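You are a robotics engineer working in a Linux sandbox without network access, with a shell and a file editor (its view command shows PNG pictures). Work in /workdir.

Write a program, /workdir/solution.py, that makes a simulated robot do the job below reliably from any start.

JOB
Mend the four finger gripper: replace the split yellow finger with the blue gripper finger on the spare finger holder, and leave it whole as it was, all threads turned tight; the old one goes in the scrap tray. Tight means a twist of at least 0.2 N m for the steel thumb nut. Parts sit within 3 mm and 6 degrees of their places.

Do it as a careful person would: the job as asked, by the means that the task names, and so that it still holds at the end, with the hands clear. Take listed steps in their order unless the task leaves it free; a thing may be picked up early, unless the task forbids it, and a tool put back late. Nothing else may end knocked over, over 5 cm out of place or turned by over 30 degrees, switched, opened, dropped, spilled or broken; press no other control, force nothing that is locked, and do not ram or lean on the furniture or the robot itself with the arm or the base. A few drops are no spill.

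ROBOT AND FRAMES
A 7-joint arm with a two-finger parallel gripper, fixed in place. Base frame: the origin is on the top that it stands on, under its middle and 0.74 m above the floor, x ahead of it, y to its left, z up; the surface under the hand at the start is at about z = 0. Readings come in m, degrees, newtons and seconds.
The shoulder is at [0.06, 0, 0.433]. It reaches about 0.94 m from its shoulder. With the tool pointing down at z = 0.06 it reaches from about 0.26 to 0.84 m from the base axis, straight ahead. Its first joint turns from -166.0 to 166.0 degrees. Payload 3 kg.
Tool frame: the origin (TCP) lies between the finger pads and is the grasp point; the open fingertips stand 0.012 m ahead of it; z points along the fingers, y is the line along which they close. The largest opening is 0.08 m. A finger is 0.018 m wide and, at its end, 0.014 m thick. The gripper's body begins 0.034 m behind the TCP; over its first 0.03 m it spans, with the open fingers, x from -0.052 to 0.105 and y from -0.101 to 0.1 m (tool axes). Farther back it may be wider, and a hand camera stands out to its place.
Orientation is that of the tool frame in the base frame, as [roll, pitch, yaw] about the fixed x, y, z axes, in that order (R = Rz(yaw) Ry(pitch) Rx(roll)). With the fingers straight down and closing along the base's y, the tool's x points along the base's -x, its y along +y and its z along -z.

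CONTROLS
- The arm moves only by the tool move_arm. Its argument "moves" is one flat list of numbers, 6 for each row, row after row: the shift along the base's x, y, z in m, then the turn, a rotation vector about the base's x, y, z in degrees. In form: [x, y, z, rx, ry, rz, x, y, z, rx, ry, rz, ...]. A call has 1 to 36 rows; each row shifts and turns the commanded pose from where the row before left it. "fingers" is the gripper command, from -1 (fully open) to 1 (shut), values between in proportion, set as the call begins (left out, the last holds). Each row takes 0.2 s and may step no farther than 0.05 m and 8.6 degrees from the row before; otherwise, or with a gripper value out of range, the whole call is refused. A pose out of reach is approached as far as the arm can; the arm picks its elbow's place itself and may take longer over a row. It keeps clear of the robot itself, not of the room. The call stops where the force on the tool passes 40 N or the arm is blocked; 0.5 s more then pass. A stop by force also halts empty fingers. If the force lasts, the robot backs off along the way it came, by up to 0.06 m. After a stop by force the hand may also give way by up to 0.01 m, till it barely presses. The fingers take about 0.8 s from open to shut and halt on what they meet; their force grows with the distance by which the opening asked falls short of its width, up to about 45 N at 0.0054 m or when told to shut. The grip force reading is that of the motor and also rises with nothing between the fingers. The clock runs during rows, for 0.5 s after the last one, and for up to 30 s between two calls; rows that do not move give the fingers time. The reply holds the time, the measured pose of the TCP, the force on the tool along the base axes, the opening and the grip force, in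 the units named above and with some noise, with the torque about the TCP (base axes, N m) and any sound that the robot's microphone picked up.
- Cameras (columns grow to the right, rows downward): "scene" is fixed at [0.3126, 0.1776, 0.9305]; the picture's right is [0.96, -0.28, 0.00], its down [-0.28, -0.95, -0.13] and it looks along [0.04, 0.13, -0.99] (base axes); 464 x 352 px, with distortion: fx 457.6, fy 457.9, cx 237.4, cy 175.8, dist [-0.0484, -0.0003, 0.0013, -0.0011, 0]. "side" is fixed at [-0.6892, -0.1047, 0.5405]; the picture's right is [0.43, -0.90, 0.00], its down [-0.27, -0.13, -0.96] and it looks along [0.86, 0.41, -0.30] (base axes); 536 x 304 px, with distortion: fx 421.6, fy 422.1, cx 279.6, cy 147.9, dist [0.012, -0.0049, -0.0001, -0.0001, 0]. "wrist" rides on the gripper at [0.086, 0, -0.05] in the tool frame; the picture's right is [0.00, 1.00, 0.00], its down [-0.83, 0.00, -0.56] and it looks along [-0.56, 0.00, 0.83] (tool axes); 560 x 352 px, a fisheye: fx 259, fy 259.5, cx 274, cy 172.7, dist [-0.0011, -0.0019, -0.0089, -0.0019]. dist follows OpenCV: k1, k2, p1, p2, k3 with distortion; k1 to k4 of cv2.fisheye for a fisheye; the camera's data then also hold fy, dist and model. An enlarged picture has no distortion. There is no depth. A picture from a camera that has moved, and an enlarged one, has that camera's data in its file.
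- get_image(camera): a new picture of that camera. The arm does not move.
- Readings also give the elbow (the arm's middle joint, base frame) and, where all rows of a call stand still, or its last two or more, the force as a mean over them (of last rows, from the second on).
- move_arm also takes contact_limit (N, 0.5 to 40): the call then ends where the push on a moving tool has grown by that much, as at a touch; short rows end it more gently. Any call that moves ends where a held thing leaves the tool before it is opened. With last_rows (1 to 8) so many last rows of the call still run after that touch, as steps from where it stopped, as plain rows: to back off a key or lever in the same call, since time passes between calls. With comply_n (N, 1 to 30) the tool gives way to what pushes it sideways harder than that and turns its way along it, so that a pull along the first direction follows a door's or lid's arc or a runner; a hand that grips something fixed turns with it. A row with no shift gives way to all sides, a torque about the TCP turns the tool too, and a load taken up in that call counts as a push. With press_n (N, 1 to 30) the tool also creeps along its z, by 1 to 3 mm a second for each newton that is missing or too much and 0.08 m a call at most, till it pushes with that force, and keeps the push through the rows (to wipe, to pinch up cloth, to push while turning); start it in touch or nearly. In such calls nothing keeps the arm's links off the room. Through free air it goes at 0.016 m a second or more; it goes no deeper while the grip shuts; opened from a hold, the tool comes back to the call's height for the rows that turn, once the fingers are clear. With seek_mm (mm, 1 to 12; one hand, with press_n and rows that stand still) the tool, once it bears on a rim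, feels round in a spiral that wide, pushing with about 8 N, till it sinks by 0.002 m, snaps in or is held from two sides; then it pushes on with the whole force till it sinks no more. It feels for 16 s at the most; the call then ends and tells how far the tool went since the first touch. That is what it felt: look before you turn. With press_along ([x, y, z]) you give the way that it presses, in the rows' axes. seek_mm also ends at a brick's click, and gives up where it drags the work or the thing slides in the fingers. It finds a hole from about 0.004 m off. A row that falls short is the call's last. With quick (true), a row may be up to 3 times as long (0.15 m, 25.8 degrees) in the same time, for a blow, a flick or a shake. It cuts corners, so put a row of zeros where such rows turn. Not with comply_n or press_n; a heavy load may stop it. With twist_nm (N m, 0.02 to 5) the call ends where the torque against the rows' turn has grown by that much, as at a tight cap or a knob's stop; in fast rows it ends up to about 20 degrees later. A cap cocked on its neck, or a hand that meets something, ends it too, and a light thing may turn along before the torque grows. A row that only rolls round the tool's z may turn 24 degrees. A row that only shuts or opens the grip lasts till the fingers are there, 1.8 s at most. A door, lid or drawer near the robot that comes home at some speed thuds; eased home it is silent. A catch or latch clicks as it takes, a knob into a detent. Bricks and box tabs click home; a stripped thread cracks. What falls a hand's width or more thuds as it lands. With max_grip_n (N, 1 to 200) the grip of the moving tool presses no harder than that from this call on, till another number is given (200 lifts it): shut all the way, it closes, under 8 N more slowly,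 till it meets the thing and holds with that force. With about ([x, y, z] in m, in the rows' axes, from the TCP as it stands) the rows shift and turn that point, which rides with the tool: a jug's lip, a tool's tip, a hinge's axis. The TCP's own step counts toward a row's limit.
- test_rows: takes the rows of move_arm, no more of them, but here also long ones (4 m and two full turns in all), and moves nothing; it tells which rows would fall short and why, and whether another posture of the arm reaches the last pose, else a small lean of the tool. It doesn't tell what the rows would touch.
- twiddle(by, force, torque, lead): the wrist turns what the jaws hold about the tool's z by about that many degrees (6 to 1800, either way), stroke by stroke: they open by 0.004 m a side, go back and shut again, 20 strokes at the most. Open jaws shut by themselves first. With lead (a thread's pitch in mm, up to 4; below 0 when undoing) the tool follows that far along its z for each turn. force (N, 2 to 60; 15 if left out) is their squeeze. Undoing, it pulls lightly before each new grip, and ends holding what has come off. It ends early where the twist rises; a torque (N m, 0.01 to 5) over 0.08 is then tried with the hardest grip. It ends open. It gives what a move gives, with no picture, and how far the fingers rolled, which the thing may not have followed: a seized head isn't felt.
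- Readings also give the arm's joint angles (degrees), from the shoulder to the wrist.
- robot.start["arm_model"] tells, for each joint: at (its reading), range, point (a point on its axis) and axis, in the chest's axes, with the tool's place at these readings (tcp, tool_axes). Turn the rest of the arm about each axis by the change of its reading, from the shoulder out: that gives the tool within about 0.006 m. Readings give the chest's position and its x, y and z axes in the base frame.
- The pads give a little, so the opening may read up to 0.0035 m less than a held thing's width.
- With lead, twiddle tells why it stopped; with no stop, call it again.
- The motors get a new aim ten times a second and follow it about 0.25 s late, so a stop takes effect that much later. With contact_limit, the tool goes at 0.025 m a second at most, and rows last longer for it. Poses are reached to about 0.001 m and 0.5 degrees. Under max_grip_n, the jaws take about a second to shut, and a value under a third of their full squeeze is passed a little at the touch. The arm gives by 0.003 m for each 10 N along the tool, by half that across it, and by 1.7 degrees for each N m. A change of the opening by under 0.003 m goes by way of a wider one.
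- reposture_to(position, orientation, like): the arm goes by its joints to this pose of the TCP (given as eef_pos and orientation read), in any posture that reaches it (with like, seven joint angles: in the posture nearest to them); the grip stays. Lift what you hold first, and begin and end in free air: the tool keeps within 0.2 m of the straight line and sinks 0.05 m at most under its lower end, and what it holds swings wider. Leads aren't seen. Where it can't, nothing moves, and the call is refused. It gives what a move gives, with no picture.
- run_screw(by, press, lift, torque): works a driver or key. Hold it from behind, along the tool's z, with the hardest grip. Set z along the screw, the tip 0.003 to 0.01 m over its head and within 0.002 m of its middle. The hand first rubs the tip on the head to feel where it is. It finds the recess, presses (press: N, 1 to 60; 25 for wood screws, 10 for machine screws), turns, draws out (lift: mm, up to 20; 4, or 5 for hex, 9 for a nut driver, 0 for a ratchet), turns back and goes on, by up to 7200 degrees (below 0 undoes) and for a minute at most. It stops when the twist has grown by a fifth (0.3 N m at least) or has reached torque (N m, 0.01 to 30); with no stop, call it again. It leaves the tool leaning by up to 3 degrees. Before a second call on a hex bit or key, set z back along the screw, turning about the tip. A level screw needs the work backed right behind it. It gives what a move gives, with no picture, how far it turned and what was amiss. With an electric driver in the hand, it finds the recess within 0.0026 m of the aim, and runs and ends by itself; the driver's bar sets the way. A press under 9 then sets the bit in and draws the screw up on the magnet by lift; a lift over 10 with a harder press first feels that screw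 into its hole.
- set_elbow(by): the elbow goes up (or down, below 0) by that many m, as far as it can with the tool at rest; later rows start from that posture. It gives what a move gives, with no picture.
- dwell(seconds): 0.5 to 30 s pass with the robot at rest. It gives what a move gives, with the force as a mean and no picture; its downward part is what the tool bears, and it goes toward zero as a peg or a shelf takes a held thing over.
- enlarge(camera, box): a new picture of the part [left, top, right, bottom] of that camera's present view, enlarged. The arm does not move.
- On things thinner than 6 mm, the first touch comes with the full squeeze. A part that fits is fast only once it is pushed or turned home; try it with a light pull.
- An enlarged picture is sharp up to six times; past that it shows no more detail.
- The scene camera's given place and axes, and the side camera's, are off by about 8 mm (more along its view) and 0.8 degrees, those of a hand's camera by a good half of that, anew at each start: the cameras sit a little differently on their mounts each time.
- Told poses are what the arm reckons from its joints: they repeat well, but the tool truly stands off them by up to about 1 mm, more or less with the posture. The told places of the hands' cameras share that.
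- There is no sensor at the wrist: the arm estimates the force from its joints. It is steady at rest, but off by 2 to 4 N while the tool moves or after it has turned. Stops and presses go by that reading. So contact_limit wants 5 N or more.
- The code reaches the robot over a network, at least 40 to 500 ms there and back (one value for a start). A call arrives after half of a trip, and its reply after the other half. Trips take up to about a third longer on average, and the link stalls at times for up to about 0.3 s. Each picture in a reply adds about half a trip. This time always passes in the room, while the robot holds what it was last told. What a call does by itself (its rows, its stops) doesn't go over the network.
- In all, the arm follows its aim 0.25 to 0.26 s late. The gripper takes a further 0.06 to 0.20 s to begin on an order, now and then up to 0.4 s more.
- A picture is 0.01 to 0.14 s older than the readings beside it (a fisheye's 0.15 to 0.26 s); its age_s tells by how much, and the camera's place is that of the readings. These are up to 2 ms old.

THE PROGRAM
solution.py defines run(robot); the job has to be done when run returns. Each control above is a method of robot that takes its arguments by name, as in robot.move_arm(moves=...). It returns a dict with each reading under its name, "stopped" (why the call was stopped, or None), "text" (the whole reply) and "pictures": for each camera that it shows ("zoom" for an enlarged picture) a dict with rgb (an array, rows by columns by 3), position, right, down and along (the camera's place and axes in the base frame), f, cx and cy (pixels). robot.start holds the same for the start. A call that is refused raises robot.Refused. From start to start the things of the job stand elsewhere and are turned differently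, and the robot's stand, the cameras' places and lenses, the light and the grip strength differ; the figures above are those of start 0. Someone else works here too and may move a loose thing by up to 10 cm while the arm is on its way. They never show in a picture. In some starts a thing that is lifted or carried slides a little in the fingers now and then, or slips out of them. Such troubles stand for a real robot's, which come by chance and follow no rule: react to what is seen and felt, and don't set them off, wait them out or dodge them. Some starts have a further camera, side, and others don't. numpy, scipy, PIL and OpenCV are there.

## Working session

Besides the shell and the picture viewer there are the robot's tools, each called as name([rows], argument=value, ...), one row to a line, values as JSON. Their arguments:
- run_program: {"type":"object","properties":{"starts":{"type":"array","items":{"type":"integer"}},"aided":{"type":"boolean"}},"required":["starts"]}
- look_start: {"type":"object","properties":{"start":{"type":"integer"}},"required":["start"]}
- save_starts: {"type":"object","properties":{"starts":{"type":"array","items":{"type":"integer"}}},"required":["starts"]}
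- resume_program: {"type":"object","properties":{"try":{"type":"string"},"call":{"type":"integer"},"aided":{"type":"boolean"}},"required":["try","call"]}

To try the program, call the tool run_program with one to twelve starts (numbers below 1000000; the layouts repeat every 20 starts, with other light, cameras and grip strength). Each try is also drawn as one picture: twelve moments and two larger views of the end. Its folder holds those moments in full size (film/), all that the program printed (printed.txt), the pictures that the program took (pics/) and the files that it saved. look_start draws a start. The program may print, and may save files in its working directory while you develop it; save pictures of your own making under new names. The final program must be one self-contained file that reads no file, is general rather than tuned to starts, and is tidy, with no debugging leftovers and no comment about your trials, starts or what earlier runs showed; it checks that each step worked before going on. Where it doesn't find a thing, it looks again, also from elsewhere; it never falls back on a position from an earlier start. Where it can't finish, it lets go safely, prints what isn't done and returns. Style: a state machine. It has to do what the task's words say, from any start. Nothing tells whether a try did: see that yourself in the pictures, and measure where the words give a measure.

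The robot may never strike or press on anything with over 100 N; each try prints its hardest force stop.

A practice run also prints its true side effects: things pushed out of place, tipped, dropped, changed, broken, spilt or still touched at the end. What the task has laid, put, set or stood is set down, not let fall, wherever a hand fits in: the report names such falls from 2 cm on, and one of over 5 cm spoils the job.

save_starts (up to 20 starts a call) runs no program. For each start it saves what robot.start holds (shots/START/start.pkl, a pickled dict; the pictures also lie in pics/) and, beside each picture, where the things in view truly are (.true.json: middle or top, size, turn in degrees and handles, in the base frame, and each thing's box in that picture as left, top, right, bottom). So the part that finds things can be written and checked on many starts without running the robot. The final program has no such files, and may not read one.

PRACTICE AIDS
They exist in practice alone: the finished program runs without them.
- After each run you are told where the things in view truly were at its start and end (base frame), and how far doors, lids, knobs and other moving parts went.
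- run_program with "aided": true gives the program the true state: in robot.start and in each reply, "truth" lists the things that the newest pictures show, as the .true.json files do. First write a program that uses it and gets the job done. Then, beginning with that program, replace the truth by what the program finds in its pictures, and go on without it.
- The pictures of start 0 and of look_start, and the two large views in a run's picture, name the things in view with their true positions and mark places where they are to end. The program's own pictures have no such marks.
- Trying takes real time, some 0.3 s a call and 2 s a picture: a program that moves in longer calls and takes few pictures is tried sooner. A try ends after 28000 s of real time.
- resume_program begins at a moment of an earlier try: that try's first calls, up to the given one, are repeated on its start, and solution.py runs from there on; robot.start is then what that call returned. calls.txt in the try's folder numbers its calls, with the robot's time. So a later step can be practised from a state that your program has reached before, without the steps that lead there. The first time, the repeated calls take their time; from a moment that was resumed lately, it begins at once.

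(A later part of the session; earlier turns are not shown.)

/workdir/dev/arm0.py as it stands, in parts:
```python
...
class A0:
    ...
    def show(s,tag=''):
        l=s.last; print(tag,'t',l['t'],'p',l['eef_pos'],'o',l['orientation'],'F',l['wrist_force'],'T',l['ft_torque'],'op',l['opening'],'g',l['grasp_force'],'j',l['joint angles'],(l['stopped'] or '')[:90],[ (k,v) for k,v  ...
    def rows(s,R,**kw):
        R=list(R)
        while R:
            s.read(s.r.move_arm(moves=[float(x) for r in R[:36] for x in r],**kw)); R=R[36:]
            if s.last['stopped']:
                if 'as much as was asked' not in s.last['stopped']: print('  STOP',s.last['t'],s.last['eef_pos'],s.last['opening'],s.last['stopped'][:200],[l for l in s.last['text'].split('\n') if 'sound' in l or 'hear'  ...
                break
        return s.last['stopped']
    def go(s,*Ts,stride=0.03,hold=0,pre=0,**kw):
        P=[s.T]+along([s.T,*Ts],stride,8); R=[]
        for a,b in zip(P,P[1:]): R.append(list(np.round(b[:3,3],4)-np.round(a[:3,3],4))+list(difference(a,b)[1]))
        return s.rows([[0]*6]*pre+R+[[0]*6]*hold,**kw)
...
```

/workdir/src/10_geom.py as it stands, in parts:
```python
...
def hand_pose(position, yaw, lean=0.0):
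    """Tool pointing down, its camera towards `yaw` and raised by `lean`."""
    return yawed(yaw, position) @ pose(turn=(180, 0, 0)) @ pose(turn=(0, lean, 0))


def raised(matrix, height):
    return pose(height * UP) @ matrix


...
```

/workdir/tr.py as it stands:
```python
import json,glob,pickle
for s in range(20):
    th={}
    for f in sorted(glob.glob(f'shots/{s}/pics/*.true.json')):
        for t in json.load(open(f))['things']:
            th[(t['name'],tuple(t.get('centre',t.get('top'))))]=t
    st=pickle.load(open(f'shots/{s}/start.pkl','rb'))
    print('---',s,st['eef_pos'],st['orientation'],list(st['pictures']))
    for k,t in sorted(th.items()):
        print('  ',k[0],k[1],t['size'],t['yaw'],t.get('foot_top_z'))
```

View /workdir/v/a.png

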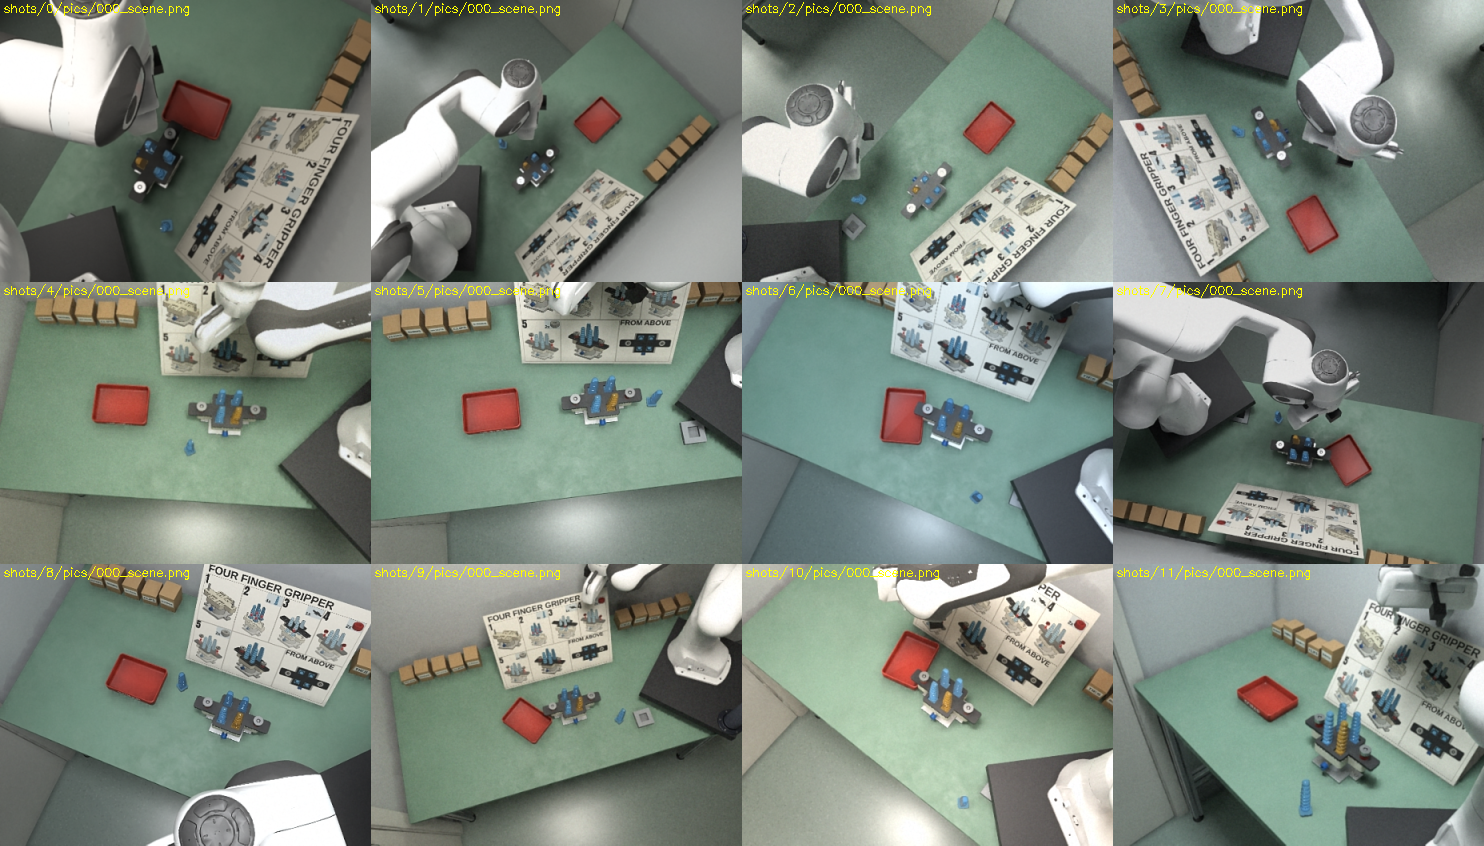

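```bash
cd /workdir; cat dev/e9.py | head -60; echo ------; cat dev/e13.py; ls runs | tail -5; ls runs/017_start18 | head -40; python3 - <<'E'
import pickle
st=pickle.load(open('shots/0/start.pkl','rb'))
print(st.keys()); print({k:v for k,v in st['pictures']['wrist'].items() if k!='rgb'})
import glob
for f in sorted(glob.glob('runs/017_start18/*.pkl'))[:3]:
    p=pickle.load(open(f,'rb')); print(f,p['rgb'].shape,{k:v for k,v in p.items() if k not in('rgb','tool')})
E
```

```text
def run(robot):
    C=np.array([0.3359,0.2864,0]); a=A0(robot,C) if 'eef_pos' in robot.start else None
    a.side=a.look('side','side')
    N=C-0.068*U; y=45; H=lambda p,z,yy=y: hand_pose(p+z*Z,yy,17); P=C+0.04*U+0.17*V
    a.go(at_height(a.T,0.27)); o=Rotation.from_matrix(H(P,0.25)[:3,:3]).as_euler('xyz',degrees=True)
    a.read(robot.reposture_to(position=(P+0.25*Z).tolist(),orientation=o.tolist(),like=[-21,39,83,145,-81,42,-100]))
    a.go(H(N,0.22),H(N,0.13),fingers=0.1); a.go(H(N,0.1125),contact_limit=8); a.show('at near')
    for i in range(20):
        a.go(H(N,0.1125,y-32),fingers=0.15,pre=1); a.rows([[0]*6]+[[0,0,0,0,0,8]]*8,fingers=1,max_grip_n=30)
        z0=a.T[2,3]; a.rows([[0,0,0.002,0,0,0],[0]*6]); print(i,a.T[2,3]-z0)
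        if a.T[2,3]-z0>0.0012: break
        a.rows([[0,0,-0.002,0,0,0]])
    a.show('off'); a.go(raised(a.T,0.02),contact_limit=8); a.go(H(N,0.22),H(P,0.22),H(P,0.03)); a.go(H(P,0.005),contact_limit=6); a.show('nut down'); a.grip(0.04); a.go(H(P,0.22))
    a.go(H(N,0.22),H(N,0.125)); a.go(H(N,0.0955),contact_limit=8); a.grip(0,max_grip_n=20); a.show('grip'); a.go(H(N,0.125),contact_limit=8,hold=2)
    P=C-0.02*U+0.17*V
    a.go(H(N,0.22),H(P,0.22),H(P,0.03)); a.go(H(P,0.005),contact_limit=6); a.show('spacer down'); a.grip(0.04); a.go(H(P,0.27))
    T=hand_pose(C+0.089*U+0.27*Z,225,20); o=Rotation.from_matrix(T[:3,:3]).as_euler('xyz',degrees=True)
    a.read(robot.reposture_to(position=T[:3,3].tolist(),orientation=o.tolist(),like=[45,10,0,140,0,65,0])); a.show('natural')
    H=lambda p,z,y=225,l=20: hand_pose(p+z*Z,y,l)
    G=C+0.089*U
    a.prepare([H(G,0.25),H(G,0.085),H(G,0.25)])
    a.go(H(G,0.22),H(G,0.11),fingers=-0.2); a.go(H(G,0.0865),contact_limit=8,hold=2); a.show('at plate'); a.look('p0'); a.at('p0s',C+0.06*U+0.09*Z,0.07,'side')
    a.grip(0,max_grip_n=200); a.rows([[0]*6]*3); a.show('grip'); TG=a.T.copy(); a.look('p1')
    for z in (0.005,0.015,0.03,0.06,0.1):
        a.go(raised(TG,z),contact_limit=10,hold=3); a.show('lift %g'%z); a.look('p_l%d'%(z*1000)); print(a.tru('plate',C)); a.at('p_s%d'%(z*1000),C+(0.08+z)*Z,0.11,'side')
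    a.go(raised(TG,0.13),hold=2); a.look('p2'); a.at('p2z',C+0.2*Z+0.04*U,0.06)
    D=0.19*U+0.085*V
    a.go(pose(D)@raised(TG,0.13),pose(D)@raised(TG,-0.06)); a.go(pose(D)@raised(TG,-0.08),contact_limit=6,hold=2); a.show('plate down'); a.look('p3'); print(a.tru('plate',C))
    a.grip(0.05); a.go(raised(a.T,0.06),hold=2); a.look('p4'); print(a.tru('plate',C)); a.go(at_height(a.T,0.22))
    Y=C-0.02*U+0.025*V
    a.go(H(Y+0.02*U,0.20,225,20),hold=2); a.look('y0'); a.at('y0z',C+0.072*Z,0.08); a.at('y0s',C+0.11*Z,0.08,'side')
    Yg=C-0.02*U+0.028*V
    a.go(H(Yg,0.19,225,10),fingers=0.1); a.go(H(Yg,0.145,225,10),contact_limit=8,hold=2); a.show('at yellow'); a.look('y1'); a.at('y1s',Y+0.12*Z,0.06,'side')
    a.grip(0,max_grip_n=20); a.rows([[0]*6]*3); a.show('grip'); TG=a.T.copy(); a.look('y2'); a.at('y2s',Y+0.12*Z,0.06,'side'); print(a.tru('yellow',C))
    a.go(raised(TG,0.02),contact_limit=10,hold=2); a.show('lift'); a.look('y3'); a.at('y3z',Y+0.12*Z,0.05); a.at('y3s',Y+0.12*Z,0.06,'side'); print(a.tru('yellow',C))
    a.go(raised(TG,0.12),hold=2); a.at('y4z',Y+0.07*Z,0.05); a.at('y4s',Y+0.07*Z,0.04,'side'); a.at('y4h',Y+0.23*Z,0.06); a.at('y4hs',Y+0.23*Z,0.06,'side')
    D=np.array([0.555,0.477,0])-Y
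    a.go(pose(D)@raised(TG,0.12),pose(D)@raised(TG,-0.05)); a.go(pose(D)@raised(TG,-0.07),contact_limit=6,hold=2); a.show('yellow down'); a.grip(0.05); a.go(raised(a.T,0.04),hold=2); a.look('y5'); print(a.tru('yellow',C))
    a.go(at_height(a.T,0.22),H(Y+0.03*U,0.19,225,25),hold=2); a.at('pocket',Y+0.072*Z,0.03); a.at('pocket2',C+0.072*Z,0.08); a.show('end')
------
def soft(a,T,lim=6,stride=0.0006):
    return a.go(T,stride=stride,contact_limit=lim)
def brief(a,tag):
    l=a.last; print(tag,l['t'],'p',l['eef_pos'],'yaw',l['orientation'][2],'F',l['wrist_force'],'T',l['ft_torque'],'op',l['opening'],l['grasp_force'],(l['stopped'] or '')[:60],[x for x in l['text'].split('\n') if 'sound' in x or 'hear' in x or 'micro' in x])
def run(robot):
    C=np.array([0.3359,0.2864,0]); a=A0(robot,C); a.side=a.look('side','side'); N=C-0.068*U
    H=lambda p,z,y=45,l=17: hand_pose(p+z*Z,y,l)
    a.go(at_height(a.T,0.125),H(N,0.125,77)); a.settle(H(N,0.122,77)); brief(a,'above'); a.at('n0',N+0.105*Z,0.025); a.at('n0s',N+0.105*Z,0.025,'side')
    soft(a,H(N,0.105,77)); brief(a,'touch'); a.at('n1s',N+0.105*Z,0.025,'side'); print(a.tru('nut',N))
    z=a.T[2,3]
    for i in range(45):
        if i: a.go(H(N,z,77),fingers=0.15,pre=1)
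        kw=dict(press_n=4,press_along=[0,0,-1]) if i<4 else dict(twist_nm=0.3)
        a.rows([[0]*6],fingers=1,max_grip_n=30)
        a.rows([[0,0,0,0,0,-8]]*8,**kw); brief(a,str(i))
        if i<4: z=a.T[2,3]
        else: z=max(z-0.00022,0.106)
        if i in(1,3,10): a.at('m%d'%i,N+0.105*Z,0.025,'side'); print(a.tru('nut',N))
        if i>20 and a.last['stopped']: break
    a.at('tight',N+0.105*Z,0.025,'side'); print(a.tru('nut',N))
    for g in (30,45,200):
        a.go(H(N,0.106,60),fingers=0.15,pre=1); a.rows([[0]*6],fingers=1,max_grip_n=g); a.rows([[0]*6]*3); brief(a,'grip')
        for i in range(8):
            a.rows([[0,0,0,0,0,-0.7],[0]*6,[0]*6]); brief(a,'  step')
        a.at('t%d'%g,N+0.105*Z,0.02); print(a.tru('nut',N))
    a.go(H(N,0.106,45),fingers=0.15,pre=1); a.rows([[0]*6],fingers=1,max_grip_n=200); a.rows([[0]*6]*3); brief(a,'grip')
    for i in range(12):
        a.rows([[0,0,0,0,0,0.7],[0]*6,[0]*6]); brief(a,'  undo')
    a.at('u',N+0.105*Z,0.02); print(a.tru('nut',N))
013_start18
014_start18
015_start18
016_start18
017_start18
calls.txt
film
film.png
m1.pkl
m1.png
m10.pkl
m10.png
m3.pkl
m3.png
n0.pkl
n0.png
n0s.pkl
n0s.png
n1s.pkl
n1s.png
pics
printed.txt
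side.pkl
side.png
solution.py
t200.pkl
t200.png
t30.pkl
t30.png
t45.pkl
t45.png
tight.pkl
tight.png
u.pkl
u.png
dict_keys(['stopped', 'text', 't', 'eef_pos', 'orientation', 'wrist_force', 'ft_torque', 'opening', 'grasp_force', 'joint angles', 'elbow', 'chest position', 'chest axes', 'pictures', 'arm_model'])
{'position': array([0.1922, 0.3969, 0.3777]), 'right': array([ 2.0e-04,  1.0e+00, -2.5e-03]), 'down': array([0.8269, 0.0012, 0.5623]), 'along': array([ 0.5623, -0.0021, -0.8269]), 'f': 259.0, 'cx': 274.0, 'cy': 172.7, 'fy': 259.5, 'dist': array([-0.0011, -0.0019, -0.0089, -0.0019]), 'model': 'fisheye', 'age_s': 0.169}
runs/017_start18/m1.pkl (306, 536, 3) {'position': array([-0.4058,  0.4552,  0.409 ]), 'right': array([-0.0821, -0.9966,  0.    ]), 'down': array([-0.2429,  0.02  , -0.9699]), 'along': array([ 0.9666, -0.0796, -0.2437]), 'f': 4623.7, 'cx': -689.7, 'cy': -581.6, 'age_s': 0.039, 'opening': 0.0}
runs/017_start18/m10.pkl (306, 536, 3) {'position': array([-0.4058,  0.4552,  0.409 ]), 'right': array([-0.0821, -0.9966,  0.    ]), 'down': array([-0.2429,  0.02  , -0.9699]), 'along': array([ 0.9666, -0.0796, -0.2437]), 'f': 4623.7, 'cx': -689.7, 'cy': -581.6, 'age_s': 0.09, 'opening': 0.0073}
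runs/017_start18/m3.pkl (306, 536, 3) {'position': array([-0.4058,  0.4552,  0.409 ]), 'right': array([-0.0821, -0.9966,  0.    ]), 'down': array([-0.2429,  0.02  , -0.9699]), 'along': array([ 0.9666, -0.0796, -0.2437]), 'f': 4623.7, 'cx': -689.7, 'cy': -581.6, 'age_s': 0.074, 'opening': 0.0}
```

```bash
cd /workdir; python3 - <<'E'
import pickle,glob
for f in ['runs/017_start18/n0.pkl','runs/017_start18/t30.pkl']:
    p=pickle.load(open(f,'rb')); print(f,p['rgb'].shape,{k:v for k,v in p.items() if k not in('rgb',)})
E
head -c 1200 runs/017_start18/printed.txt; ls runs/*/ | grep -c pkl; cat t11.py | head -40; python3 tr.py | grep -E "^---|0.049\)|scrap tray|mend scrap" | tail -42
```

```text
runs/017_start18/n0.pkl (560, 560, 3) {'position': array([0.2798, 0.3297, 0.1974]), 'right': array([ 0.9948, -0.0962,  0.0338]), 'down': array([-0.1019, -0.9391,  0.3283]), 'along': array([ 2.00e-04, -3.30e-01, -9.44e-01]), 'f': 1091.8, 'cx': 127.3, 'cy': -277.1, 'age_s': 0.218, 'tool': array([[ 0.0858653 ,  0.99463135,  0.05775485,  0.2748    ],
       [ 0.96210179, -0.09783704,  0.25453499,  0.2592    ],
       [ 0.25881905,  0.03371033, -0.96533741,  0.1252    ],
       [ 0.        ,  0.        ,  0.        ,  1.        ]]), 'opening': 0.0248}
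runs/017_start18/t30.pkl (560, 560, 3) {'position': array([0.328 , 0.2943, 0.1802]), 'right': array([ 8.127e-01, -5.828e-01,  7.000e-04]), 'down': array([-0.5572, -0.7767,  0.2938]), 'along': array([-0.1707, -0.2391, -0.9558]), 'f': 1090.7, 'cx': 279.8, 'cy': -276.3, 'age_s': 0.203, 'tool': array([[ 0.55638907,  0.81280078,  0.17258649,  0.2878    ],
       [ 0.77715603, -0.58253936,  0.23806805,  0.2386    ],
       [ 0.29404033,  0.00166817, -0.95579156,  0.1056    ],
       [ 0.        ,  0.        ,  0.        ,  1.        ]]), 'opening': 0.0179}
  STOP 633.8 [0.2696, 0.2929, 0.1258] 0.0248 stopped in row 11: the force on the tool passed its limit at 45 N (the readings are from after the stop); the commanded pose is now the measured one []
  STOP 634.9 [0.2701, 0.2786, 0.1271] 0.0248 stopped in row 2: the force on the tool passed its limit at 88 N (the readings are from after the stop); the commanded pose is now the measured one []
  STOP 636.2 [0.2749, 0.2642, 0.1258] 0.0248 stopped in row 3: the force on the tool passed its limit at 44 N (the readings are from after the stop); the commanded pose is now the measured one []
  STOP 637.3 [0.2748, 0.2592, 0.1252] 0.0248 stopped in row 2: the force on the tool passed its limit at 44 N (the readings are from after the stop); the commanded pose is now the measured one []
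above 637.3 p [0.2748, 0.2592, 0.1252] yaw 84.9 F [-2.4, 3.2, 2.5] T [-0.14, -0.41, 0.19] op 0.0248 24.5 stopped in row 2: the force on the tool passed its limit at  []
touch 639.7 p [0.2749, 0.2592, 0.1249] yaw 85.1 F [0.4, 2.7, 0.9] T [-0.17, -0.07, 0.23] op 0.0248 24.5 stopped in row 5: the force on the tool changed by as much a []
([0.275, 0.259, 0.117], -81.0, 3)
0 643.3 p [0.2762, 0.2595, 0.1227] yaw 19.6 212
exec(open('dev/ov.py').read())
A=yawed(45,(0.3359,0.2864,0)); M=np.load('dev/m18.npy'); I=np.eye(4)
ims=[]
def show(f,shape,P,doubt,scr=(),k=1.4,more=()):
    v=VW('runs/'+f+'.pkl',M); t=time.time(); Q,q=fit([(shape,I)],P,[v],doubt,scr); d=difference(P,Q); print(f,round(q,2),d[0]*1000,d[1],round(time.time()-t,2),'in tool',apply(inverse(v.tool),Q[:3,3])*1000)
    ims.append(draw(v,[(shape,Q)]+list(more),scr,wire=v.screens,k=k,crop=520))
D3=[0.003,0.003,0,0,0,0]
show('011_start18/nut_table',NUT,pose((0.407,0.569,0.0075)),D3)
show('011_start18/held_nut',NUT,pose((0.384,0.3345,0.128)),[0.002,0.002,0.003,0,0,0])
show('011_start18/spacer_table',SPACER,pose((0.202,0.393,0.005)),D3)
show('011_start18/spacer_on',SPACER,A@pose((-0.068,0,0.085)),D3,[(STUD,A@pose((-0.068,0,0)))],more=[(STUD,A@pose((-0.068,0,0)))])
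show('011_start18/held_spacer',SPACER,A@pose((-0.068,0,0.114)),[0.002,0.002,0.003,0,0,0])
show('013_start18/p2z',PLATE,A@pose((0,0,0.206)),[0.002,0.002,0.002,2,2,2],k=0.93)
show('013_start18/y3z',FINGER,A@pose((-0.02,0.025,0.086),(0,0,90)),[0.002,0.002,0.002,3,3,3],k=0.93)
show('015_start18/sa',FINGER,yawed(74,(0.296,0.415,0)),[0.002,0.002,0,0,0,3],k=0.93)
show('015_start18/sc',FINGER,yawed(74,(0.296,0.415,0.177)),[0.002,0.002,0.002,3,3,3],k=0.93)
mont(ims,3,'v/a.png',1,list('abcdefghi'))
   mend scrap (0.482, 0.371, 0.004) [0.144, 0.104] -4.0 None
   scrap tray (0.482, 0.371, 0.015) [0.15, 0.11, 0.03] -4.0 [0.0, 0.03]
--- 8 [0.1415, 0.5034, 0.3514] [180.0, 0.0, -180.0] ['scene', 'wrist', 'side']
   blue gripper finger (0.523, 0.401, 0.049) [0.026, 0.026, 0.098] 12.0 [0.0, 0.098]
   mend scrap (0.59, 0.513, 0.004) [0.144, 0.104] -135.0 None
--- 9 [0.4091, 0.0387, 0.2928] [180.0, 0.1, 180.0] ['scene', 'wrist', 'side']
   blue gripper finger (0.17, 0.305, 0.049) [0.026, 0.026, 0.098] 74.0 [0.0, 0.098]
   mend scrap (0.455, 0.47, 0.004) [0.144, 0.104] -7.0 None
--- 10 [0.465, 0.3117, 0.2944] [180.0, 0.0, 180.0] ['scene', 'wrist', 'side']
   blue gripper finger (0.077, 0.275, 0.049) [0.026, 0.026, 0.098] -93.0 [0.0, 0.098]
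   mend scrap (0.477, 0.361, 0.004) [0.144, 0.104] 147.0 None
   scrap tray (0.477, 0.361, 0.015) [0.15, 0.11, 0.03] 147.0 [0.0, 0.03]
--- 11 [0.4884, 0.0527, 0.3046] [-180.0, 0.0, -180.0] ['scene', 'wrist', 'side']
   blue gripper finger (0.2, 0.291, 0.049) [0.026, 0.026, 0.098] -169.0 [0.0, 0.098]
   mend scrap (0.555, 0.407, 0.004) [0.144, 0.104] -135.0 None
--- 12 [0.3647, 0.3675, 0.3437] [180.0, 0.1, -179.9] ['scene', 'wrist', 'side']
   blue gripper finger (0.29, 0.069, 0.049) [0.026, 0.026, 0.098] -118.0 [0.0, 0.098]
   mend scrap (0.555, 0.407, 0.004) [0.144, 0.104] -135.0 None
   scrap tray (0.555, 0.407, 0.015) [0.15, 0.11, 0.03] -135.0 [0.0, 0.03]
--- 13 [0.0785, 0.3788, 0.2956] [180.0, 0.0, 180.0] ['scene', 'wrist', 'side']
   blue gripper finger (0.18, 0.209, 0.049) [0.026, 0.026, 0.098] 23.0 [0.0, 0.098]
   mend scrap (0.555, 0.477, 0.004) [0.144, 0.104] -135.0 None
--- 14 [0.477, 0.0889, 0.2935] [180.0, 0.0, -180.0] ['scene', 'wrist', 'side']
   blue gripper finger (0.274, 0.358, 0.049) [0.026, 0.026, 0.098] -47.0 [0.0, 0.098]
   mend scrap (0.555, 0.407, 0.004) [0.144, 0.104] -135.0 None
   scrap tray (0.555, 0.407, 0.015) [0.15, 0.11, 0.03] -135.0 [0.0, 0.03]
--- 15 [0.4323, 0.2823, 0.3664] [-180.0, 0.0, -180.0] ['scene', 'wrist', 'side']
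   blue gripper finger (0.201, 0.307, 0.049) [0.026, 0.026, 0.098] 93.0 [0.0, 0.098]
   mend scrap (0.59, 0.513, 0.004) [0.144, 0.104] -135.0 None
--- 16 [0.1078, 0.5143, 0.2896] [179.9, 0.0, 179.9] ['scene', 'wrist', 'side']
   blue gripper finger (0.378, 0.283, 0.049) [0.026, 0.026, 0.098] -26.0 [0.0, 0.098]
   mend scrap (0.555, 0.548, 0.004) [0.144, 0.104] -135.0 None
--- 17 [0.253, 0.3628, 0.3236] [180.0, 0.0, -180.0] ['scene', 'wrist', 'side']
   blue gripper finger (0.213, 0.343, 0.049) [0.026, 0.026, 0.098] -17.0 [0.0, 0.098]
   mend scrap (0.59, 0.513, 0.004) [0.144, 0.104] -135.0 None
--- 18 [0.1279, 0.4838, 0.3208] [180.0, 0.0, -180.0] ['scene', 'wrist', 'side']
   blue gripper finger (0.296, 0.415, 0.049) [0.026, 0.026, 0.098] 74.0 [0.0, 0.098]
   mend scrap (0.555, 0.477, 0.004) [0.144, 0.104] -135.0 None
--- 19 [0.2107, 0.3586, 0.2998] [-180.0, 0.0, -180.0] ['scene', 'wrist', 'side']
   blue gripper finger (0.306, 0.153, 0.049) [0.026, 0.026, 0.098] -153.0 [0.0, 0.098]
   mend scrap (0.489, 0.436, 0.004) [0.144, 0.104] -39.0 None
   scrap tray (0.489, 0.436, 0.015) [0.15, 0.11, 0.03] -39.0 [0.0, 0.03]
```

```bash
cd /workdir; cat > dev/e14.py <<'E'
def run(robot):
    C=np.array([0.336,0.216,0]); a=A0(robot,C); P=C+0.1*U+0.16*V
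    a.go(hand_pose(P+0.3*Z,225,0),hand_pose(P+0.03*Z,225,0),fingers=0.5,stride=0.025)
    a.go(hand_pose(P+0.008*Z,225,0),stride=0.001,contact_limit=6); a.show('touch')
    def b(t): print(t,a.last['t'],a.last['eef_pos'],a.last['wrist_force'],a.last['opening'],a.last['stopped'])
    a.rows([[0,0,-0.003,0,0,0],[0]*6,[0]*6]); b('press')
    for i in range(3): a.rows([[0]*6]*3); b('zero')
    a.rows([[0,0,0.0005,0,0,0],[0]*6,[0]*6]); b('up .5')
    a.rows([[0,0,0.0025,0,0,0],[0]*6,[0]*6]); b('up 2.5')
    a.rows([[0,0,0.01,0,0,0],[0]*6,[0]*6]); b('up 10')
    for i in range(10): a.rows([[0.0002,0,0,0,0,0],[0]*6]); b('x.2')
    for i in range(6): a.rows([[-0.0002,0,0,0,0,0],[0]*6]); b('x-.2')
    a.go(raised(a.T,0.1))
E
cat src/10_geom.py src/20_kin.py dev/arm0.py dev/e14.py > solution.py
```

```text
(no output)
```

run_program(starts=[1])

```text
start 1: the program ran to its end; ended at 39 s after 26 calls; force stops 0; side effects: none; picture: runs/018_start1/film.png
truly, at the start (base frame, m): blue gripper finger middle [0.332, 0.247, 0.115], turned 135.0 degrees; blue gripper finger middle [0.207, 0.304, 0.049], turned 178.0 degrees; blue gripper finger middle [0.368, 0.212, 0.115], turned -45.0 degrees; blue gripper finger middle [0.339, 0.184, 0.115], turned -45.0 degrees; retainer plate middle [0.336, 0.216, 0.076], turned -135.0 degrees; red spacer middle [0.384, 0.264, 0.085], turned -135.0 degrees; red spacer middle [0.288, 0.168, 0.085], turned -135.0 degrees; steel thumb nut middle [0.384, 0.264, 0.097], turned -135.0 degrees; steel thumb nut middle [0.288, 0.168, 0.097], turned -135.0 degrees; split yellow finger middle [0.304, 0.219, 0.115], turned 135.0 degrees; mend scrap top [0.555, 0.407, 0.004], turned -135.0 degrees; scrap tray middle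 [0.555, 0.407, 0.015], turned -135.0 degrees; gripper leaflet middle [0.481, 0.005, 0.133], turned -134.0 degrees
truly, at the end (base frame, m): blue gripper finger middle [0.332, 0.247, 0.115], turned 135.0 degrees; blue gripper finger middle [0.207, 0.304, 0.049], turned 178.0 degrees; blue gripper finger middle [0.368, 0.212, 0.115], turned -45.0 degrees; blue gripper finger middle [0.339, 0.184, 0.115], turned -45.0 degrees; retainer plate middle [0.336, 0.216, 0.076], turned -135.0 degrees; red spacer middle [0.384, 0.264, 0.085], turned -135.0 degrees; steel thumb nut middle [0.384, 0.264, 0.097], turned -135.0 degrees; steel thumb nut middle [0.288, 0.168, 0.097], turned -135.0 degrees; split yellow finger middle [0.304, 0.219, 0.115], turned 135.0 degrees; mend scrap top [0.555, 0.407, 0.004], turned -135.0 degrees; scrap tray middle [0.555, 0.407, 0.015], turned -135.0 degrees; spare finger holder middle [0.095, 0.117, 0.007], turned -135.0 degrees; gripper leaflet middle [0.481, 0.005, 0.133], turned -134.0 degrees
touch t 9.1 p [0.2937, 0.3995, 0.012] o [179.9, 0.0, -135.0] F [-0.1, 0.7, -0.6] T [-0.23, -0.13, 0.36] op 0.0197 g 0.0 j [58.3, 44.6, 0.3, 133.6, -5.1, 1.9, 18.6] stopped in row 22: the force on the tool changed by as much as was asked; the commanded po []
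press 10.5 [0.2937, 0.3995, 0.012] [-1.7, -2.1, 7.3] 0.0197 None
zero 11.8 [0.2937, 0.3995, 0.012] [-1.5, -1.9, 7.1] 0.0197 None
zero 13.2 [0.2937, 0.3995, 0.012] [-1.4, -2.0, 7.2] 0.0197 None
zero 14.6 [0.2937, 0.3995, 0.012] [-1.4, -2.0, 7.1] 0.0197 None
up .5 15.9 [0.2937, 0.3995, 0.012] [-1.4, -1.8, 7.1] 0.0197 None
up 2.5 17.3 [0.2937, 0.3995, 0.012] [0.5, 0.5, -1.5] 0.0196 None
up 10 18.6 [0.2933, 0.3994, 0.022] [-1.2, 0.9, -1.7] 0.0197 None
x.2 19.8 [0.2934, 0.3994, 0.0219] [-0.9, 1.1, -2.0] 0.0197 None
x.2 20.9 [0.2933, 0.3994, 0.0219] [-0.7, 1.1, -1.8] 0.0197 None
x.2 22.1 [0.2933, 0.3994, 0.0219] [-0.8, 1.4, -1.5] 0.0197 None
x.2 23.2 [0.2946, 0.3997, 0.0218] [-1.4, 0.2, -0.8] 0.0197 None
x.2 24.4 [0.2946, 0.3997, 0.0219] [-0.8, 0.5, -0.8] 0.0197 None
x.2 25.5 [0.2947, 0.3997, 0.0219] [-0.8, 0.2, -1.5] 0.0197 None
x.2 26.7 [0.2947, 0.3997, 0.0219] [-0.5, 0.1, -2.0] 0.0197 None
x.2 27.8 [0.2946, 0.3997, 0.0219] [-0.6, 0.0, -2.1] 0.0197 None
x.2 29.0 [0.2956, 0.3993, 0.0219] [-0.1, 0.0, -4.1] 0.0197 None
x.2 30.1 [0.2956, 0.3993, 0.0219] [0.0, 0.1, -5.1] 0.0197 None
x-.2 31.3 [0.2956, 0.3993, 0.0219] [0.2, -0.2, -4.9] 0.0197 None
x-.2 32.4 [0.2956, 0.3993, 0.0219] [0.1, 0.0, -5.0] 0.0197 None
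x-.2 33.6 [0.2945, 0.3995, 0.0218] [0.3, -0.6, -3.7] 0.0197 None
x-.2 34.8 [0.2945, 0.3995, 0.0218] [0.2, -0.7, -3.8] 0.0197 None
x-.2 35.9 [0.2945, 0.3995, 0.0218] [0.0, -0.6, -4.0] 0.0197 None
x-.2 37.1 [0.2945, 0.3995, 0.0218] [-0.5, -0.6, -3.7] 0.0197 None
```

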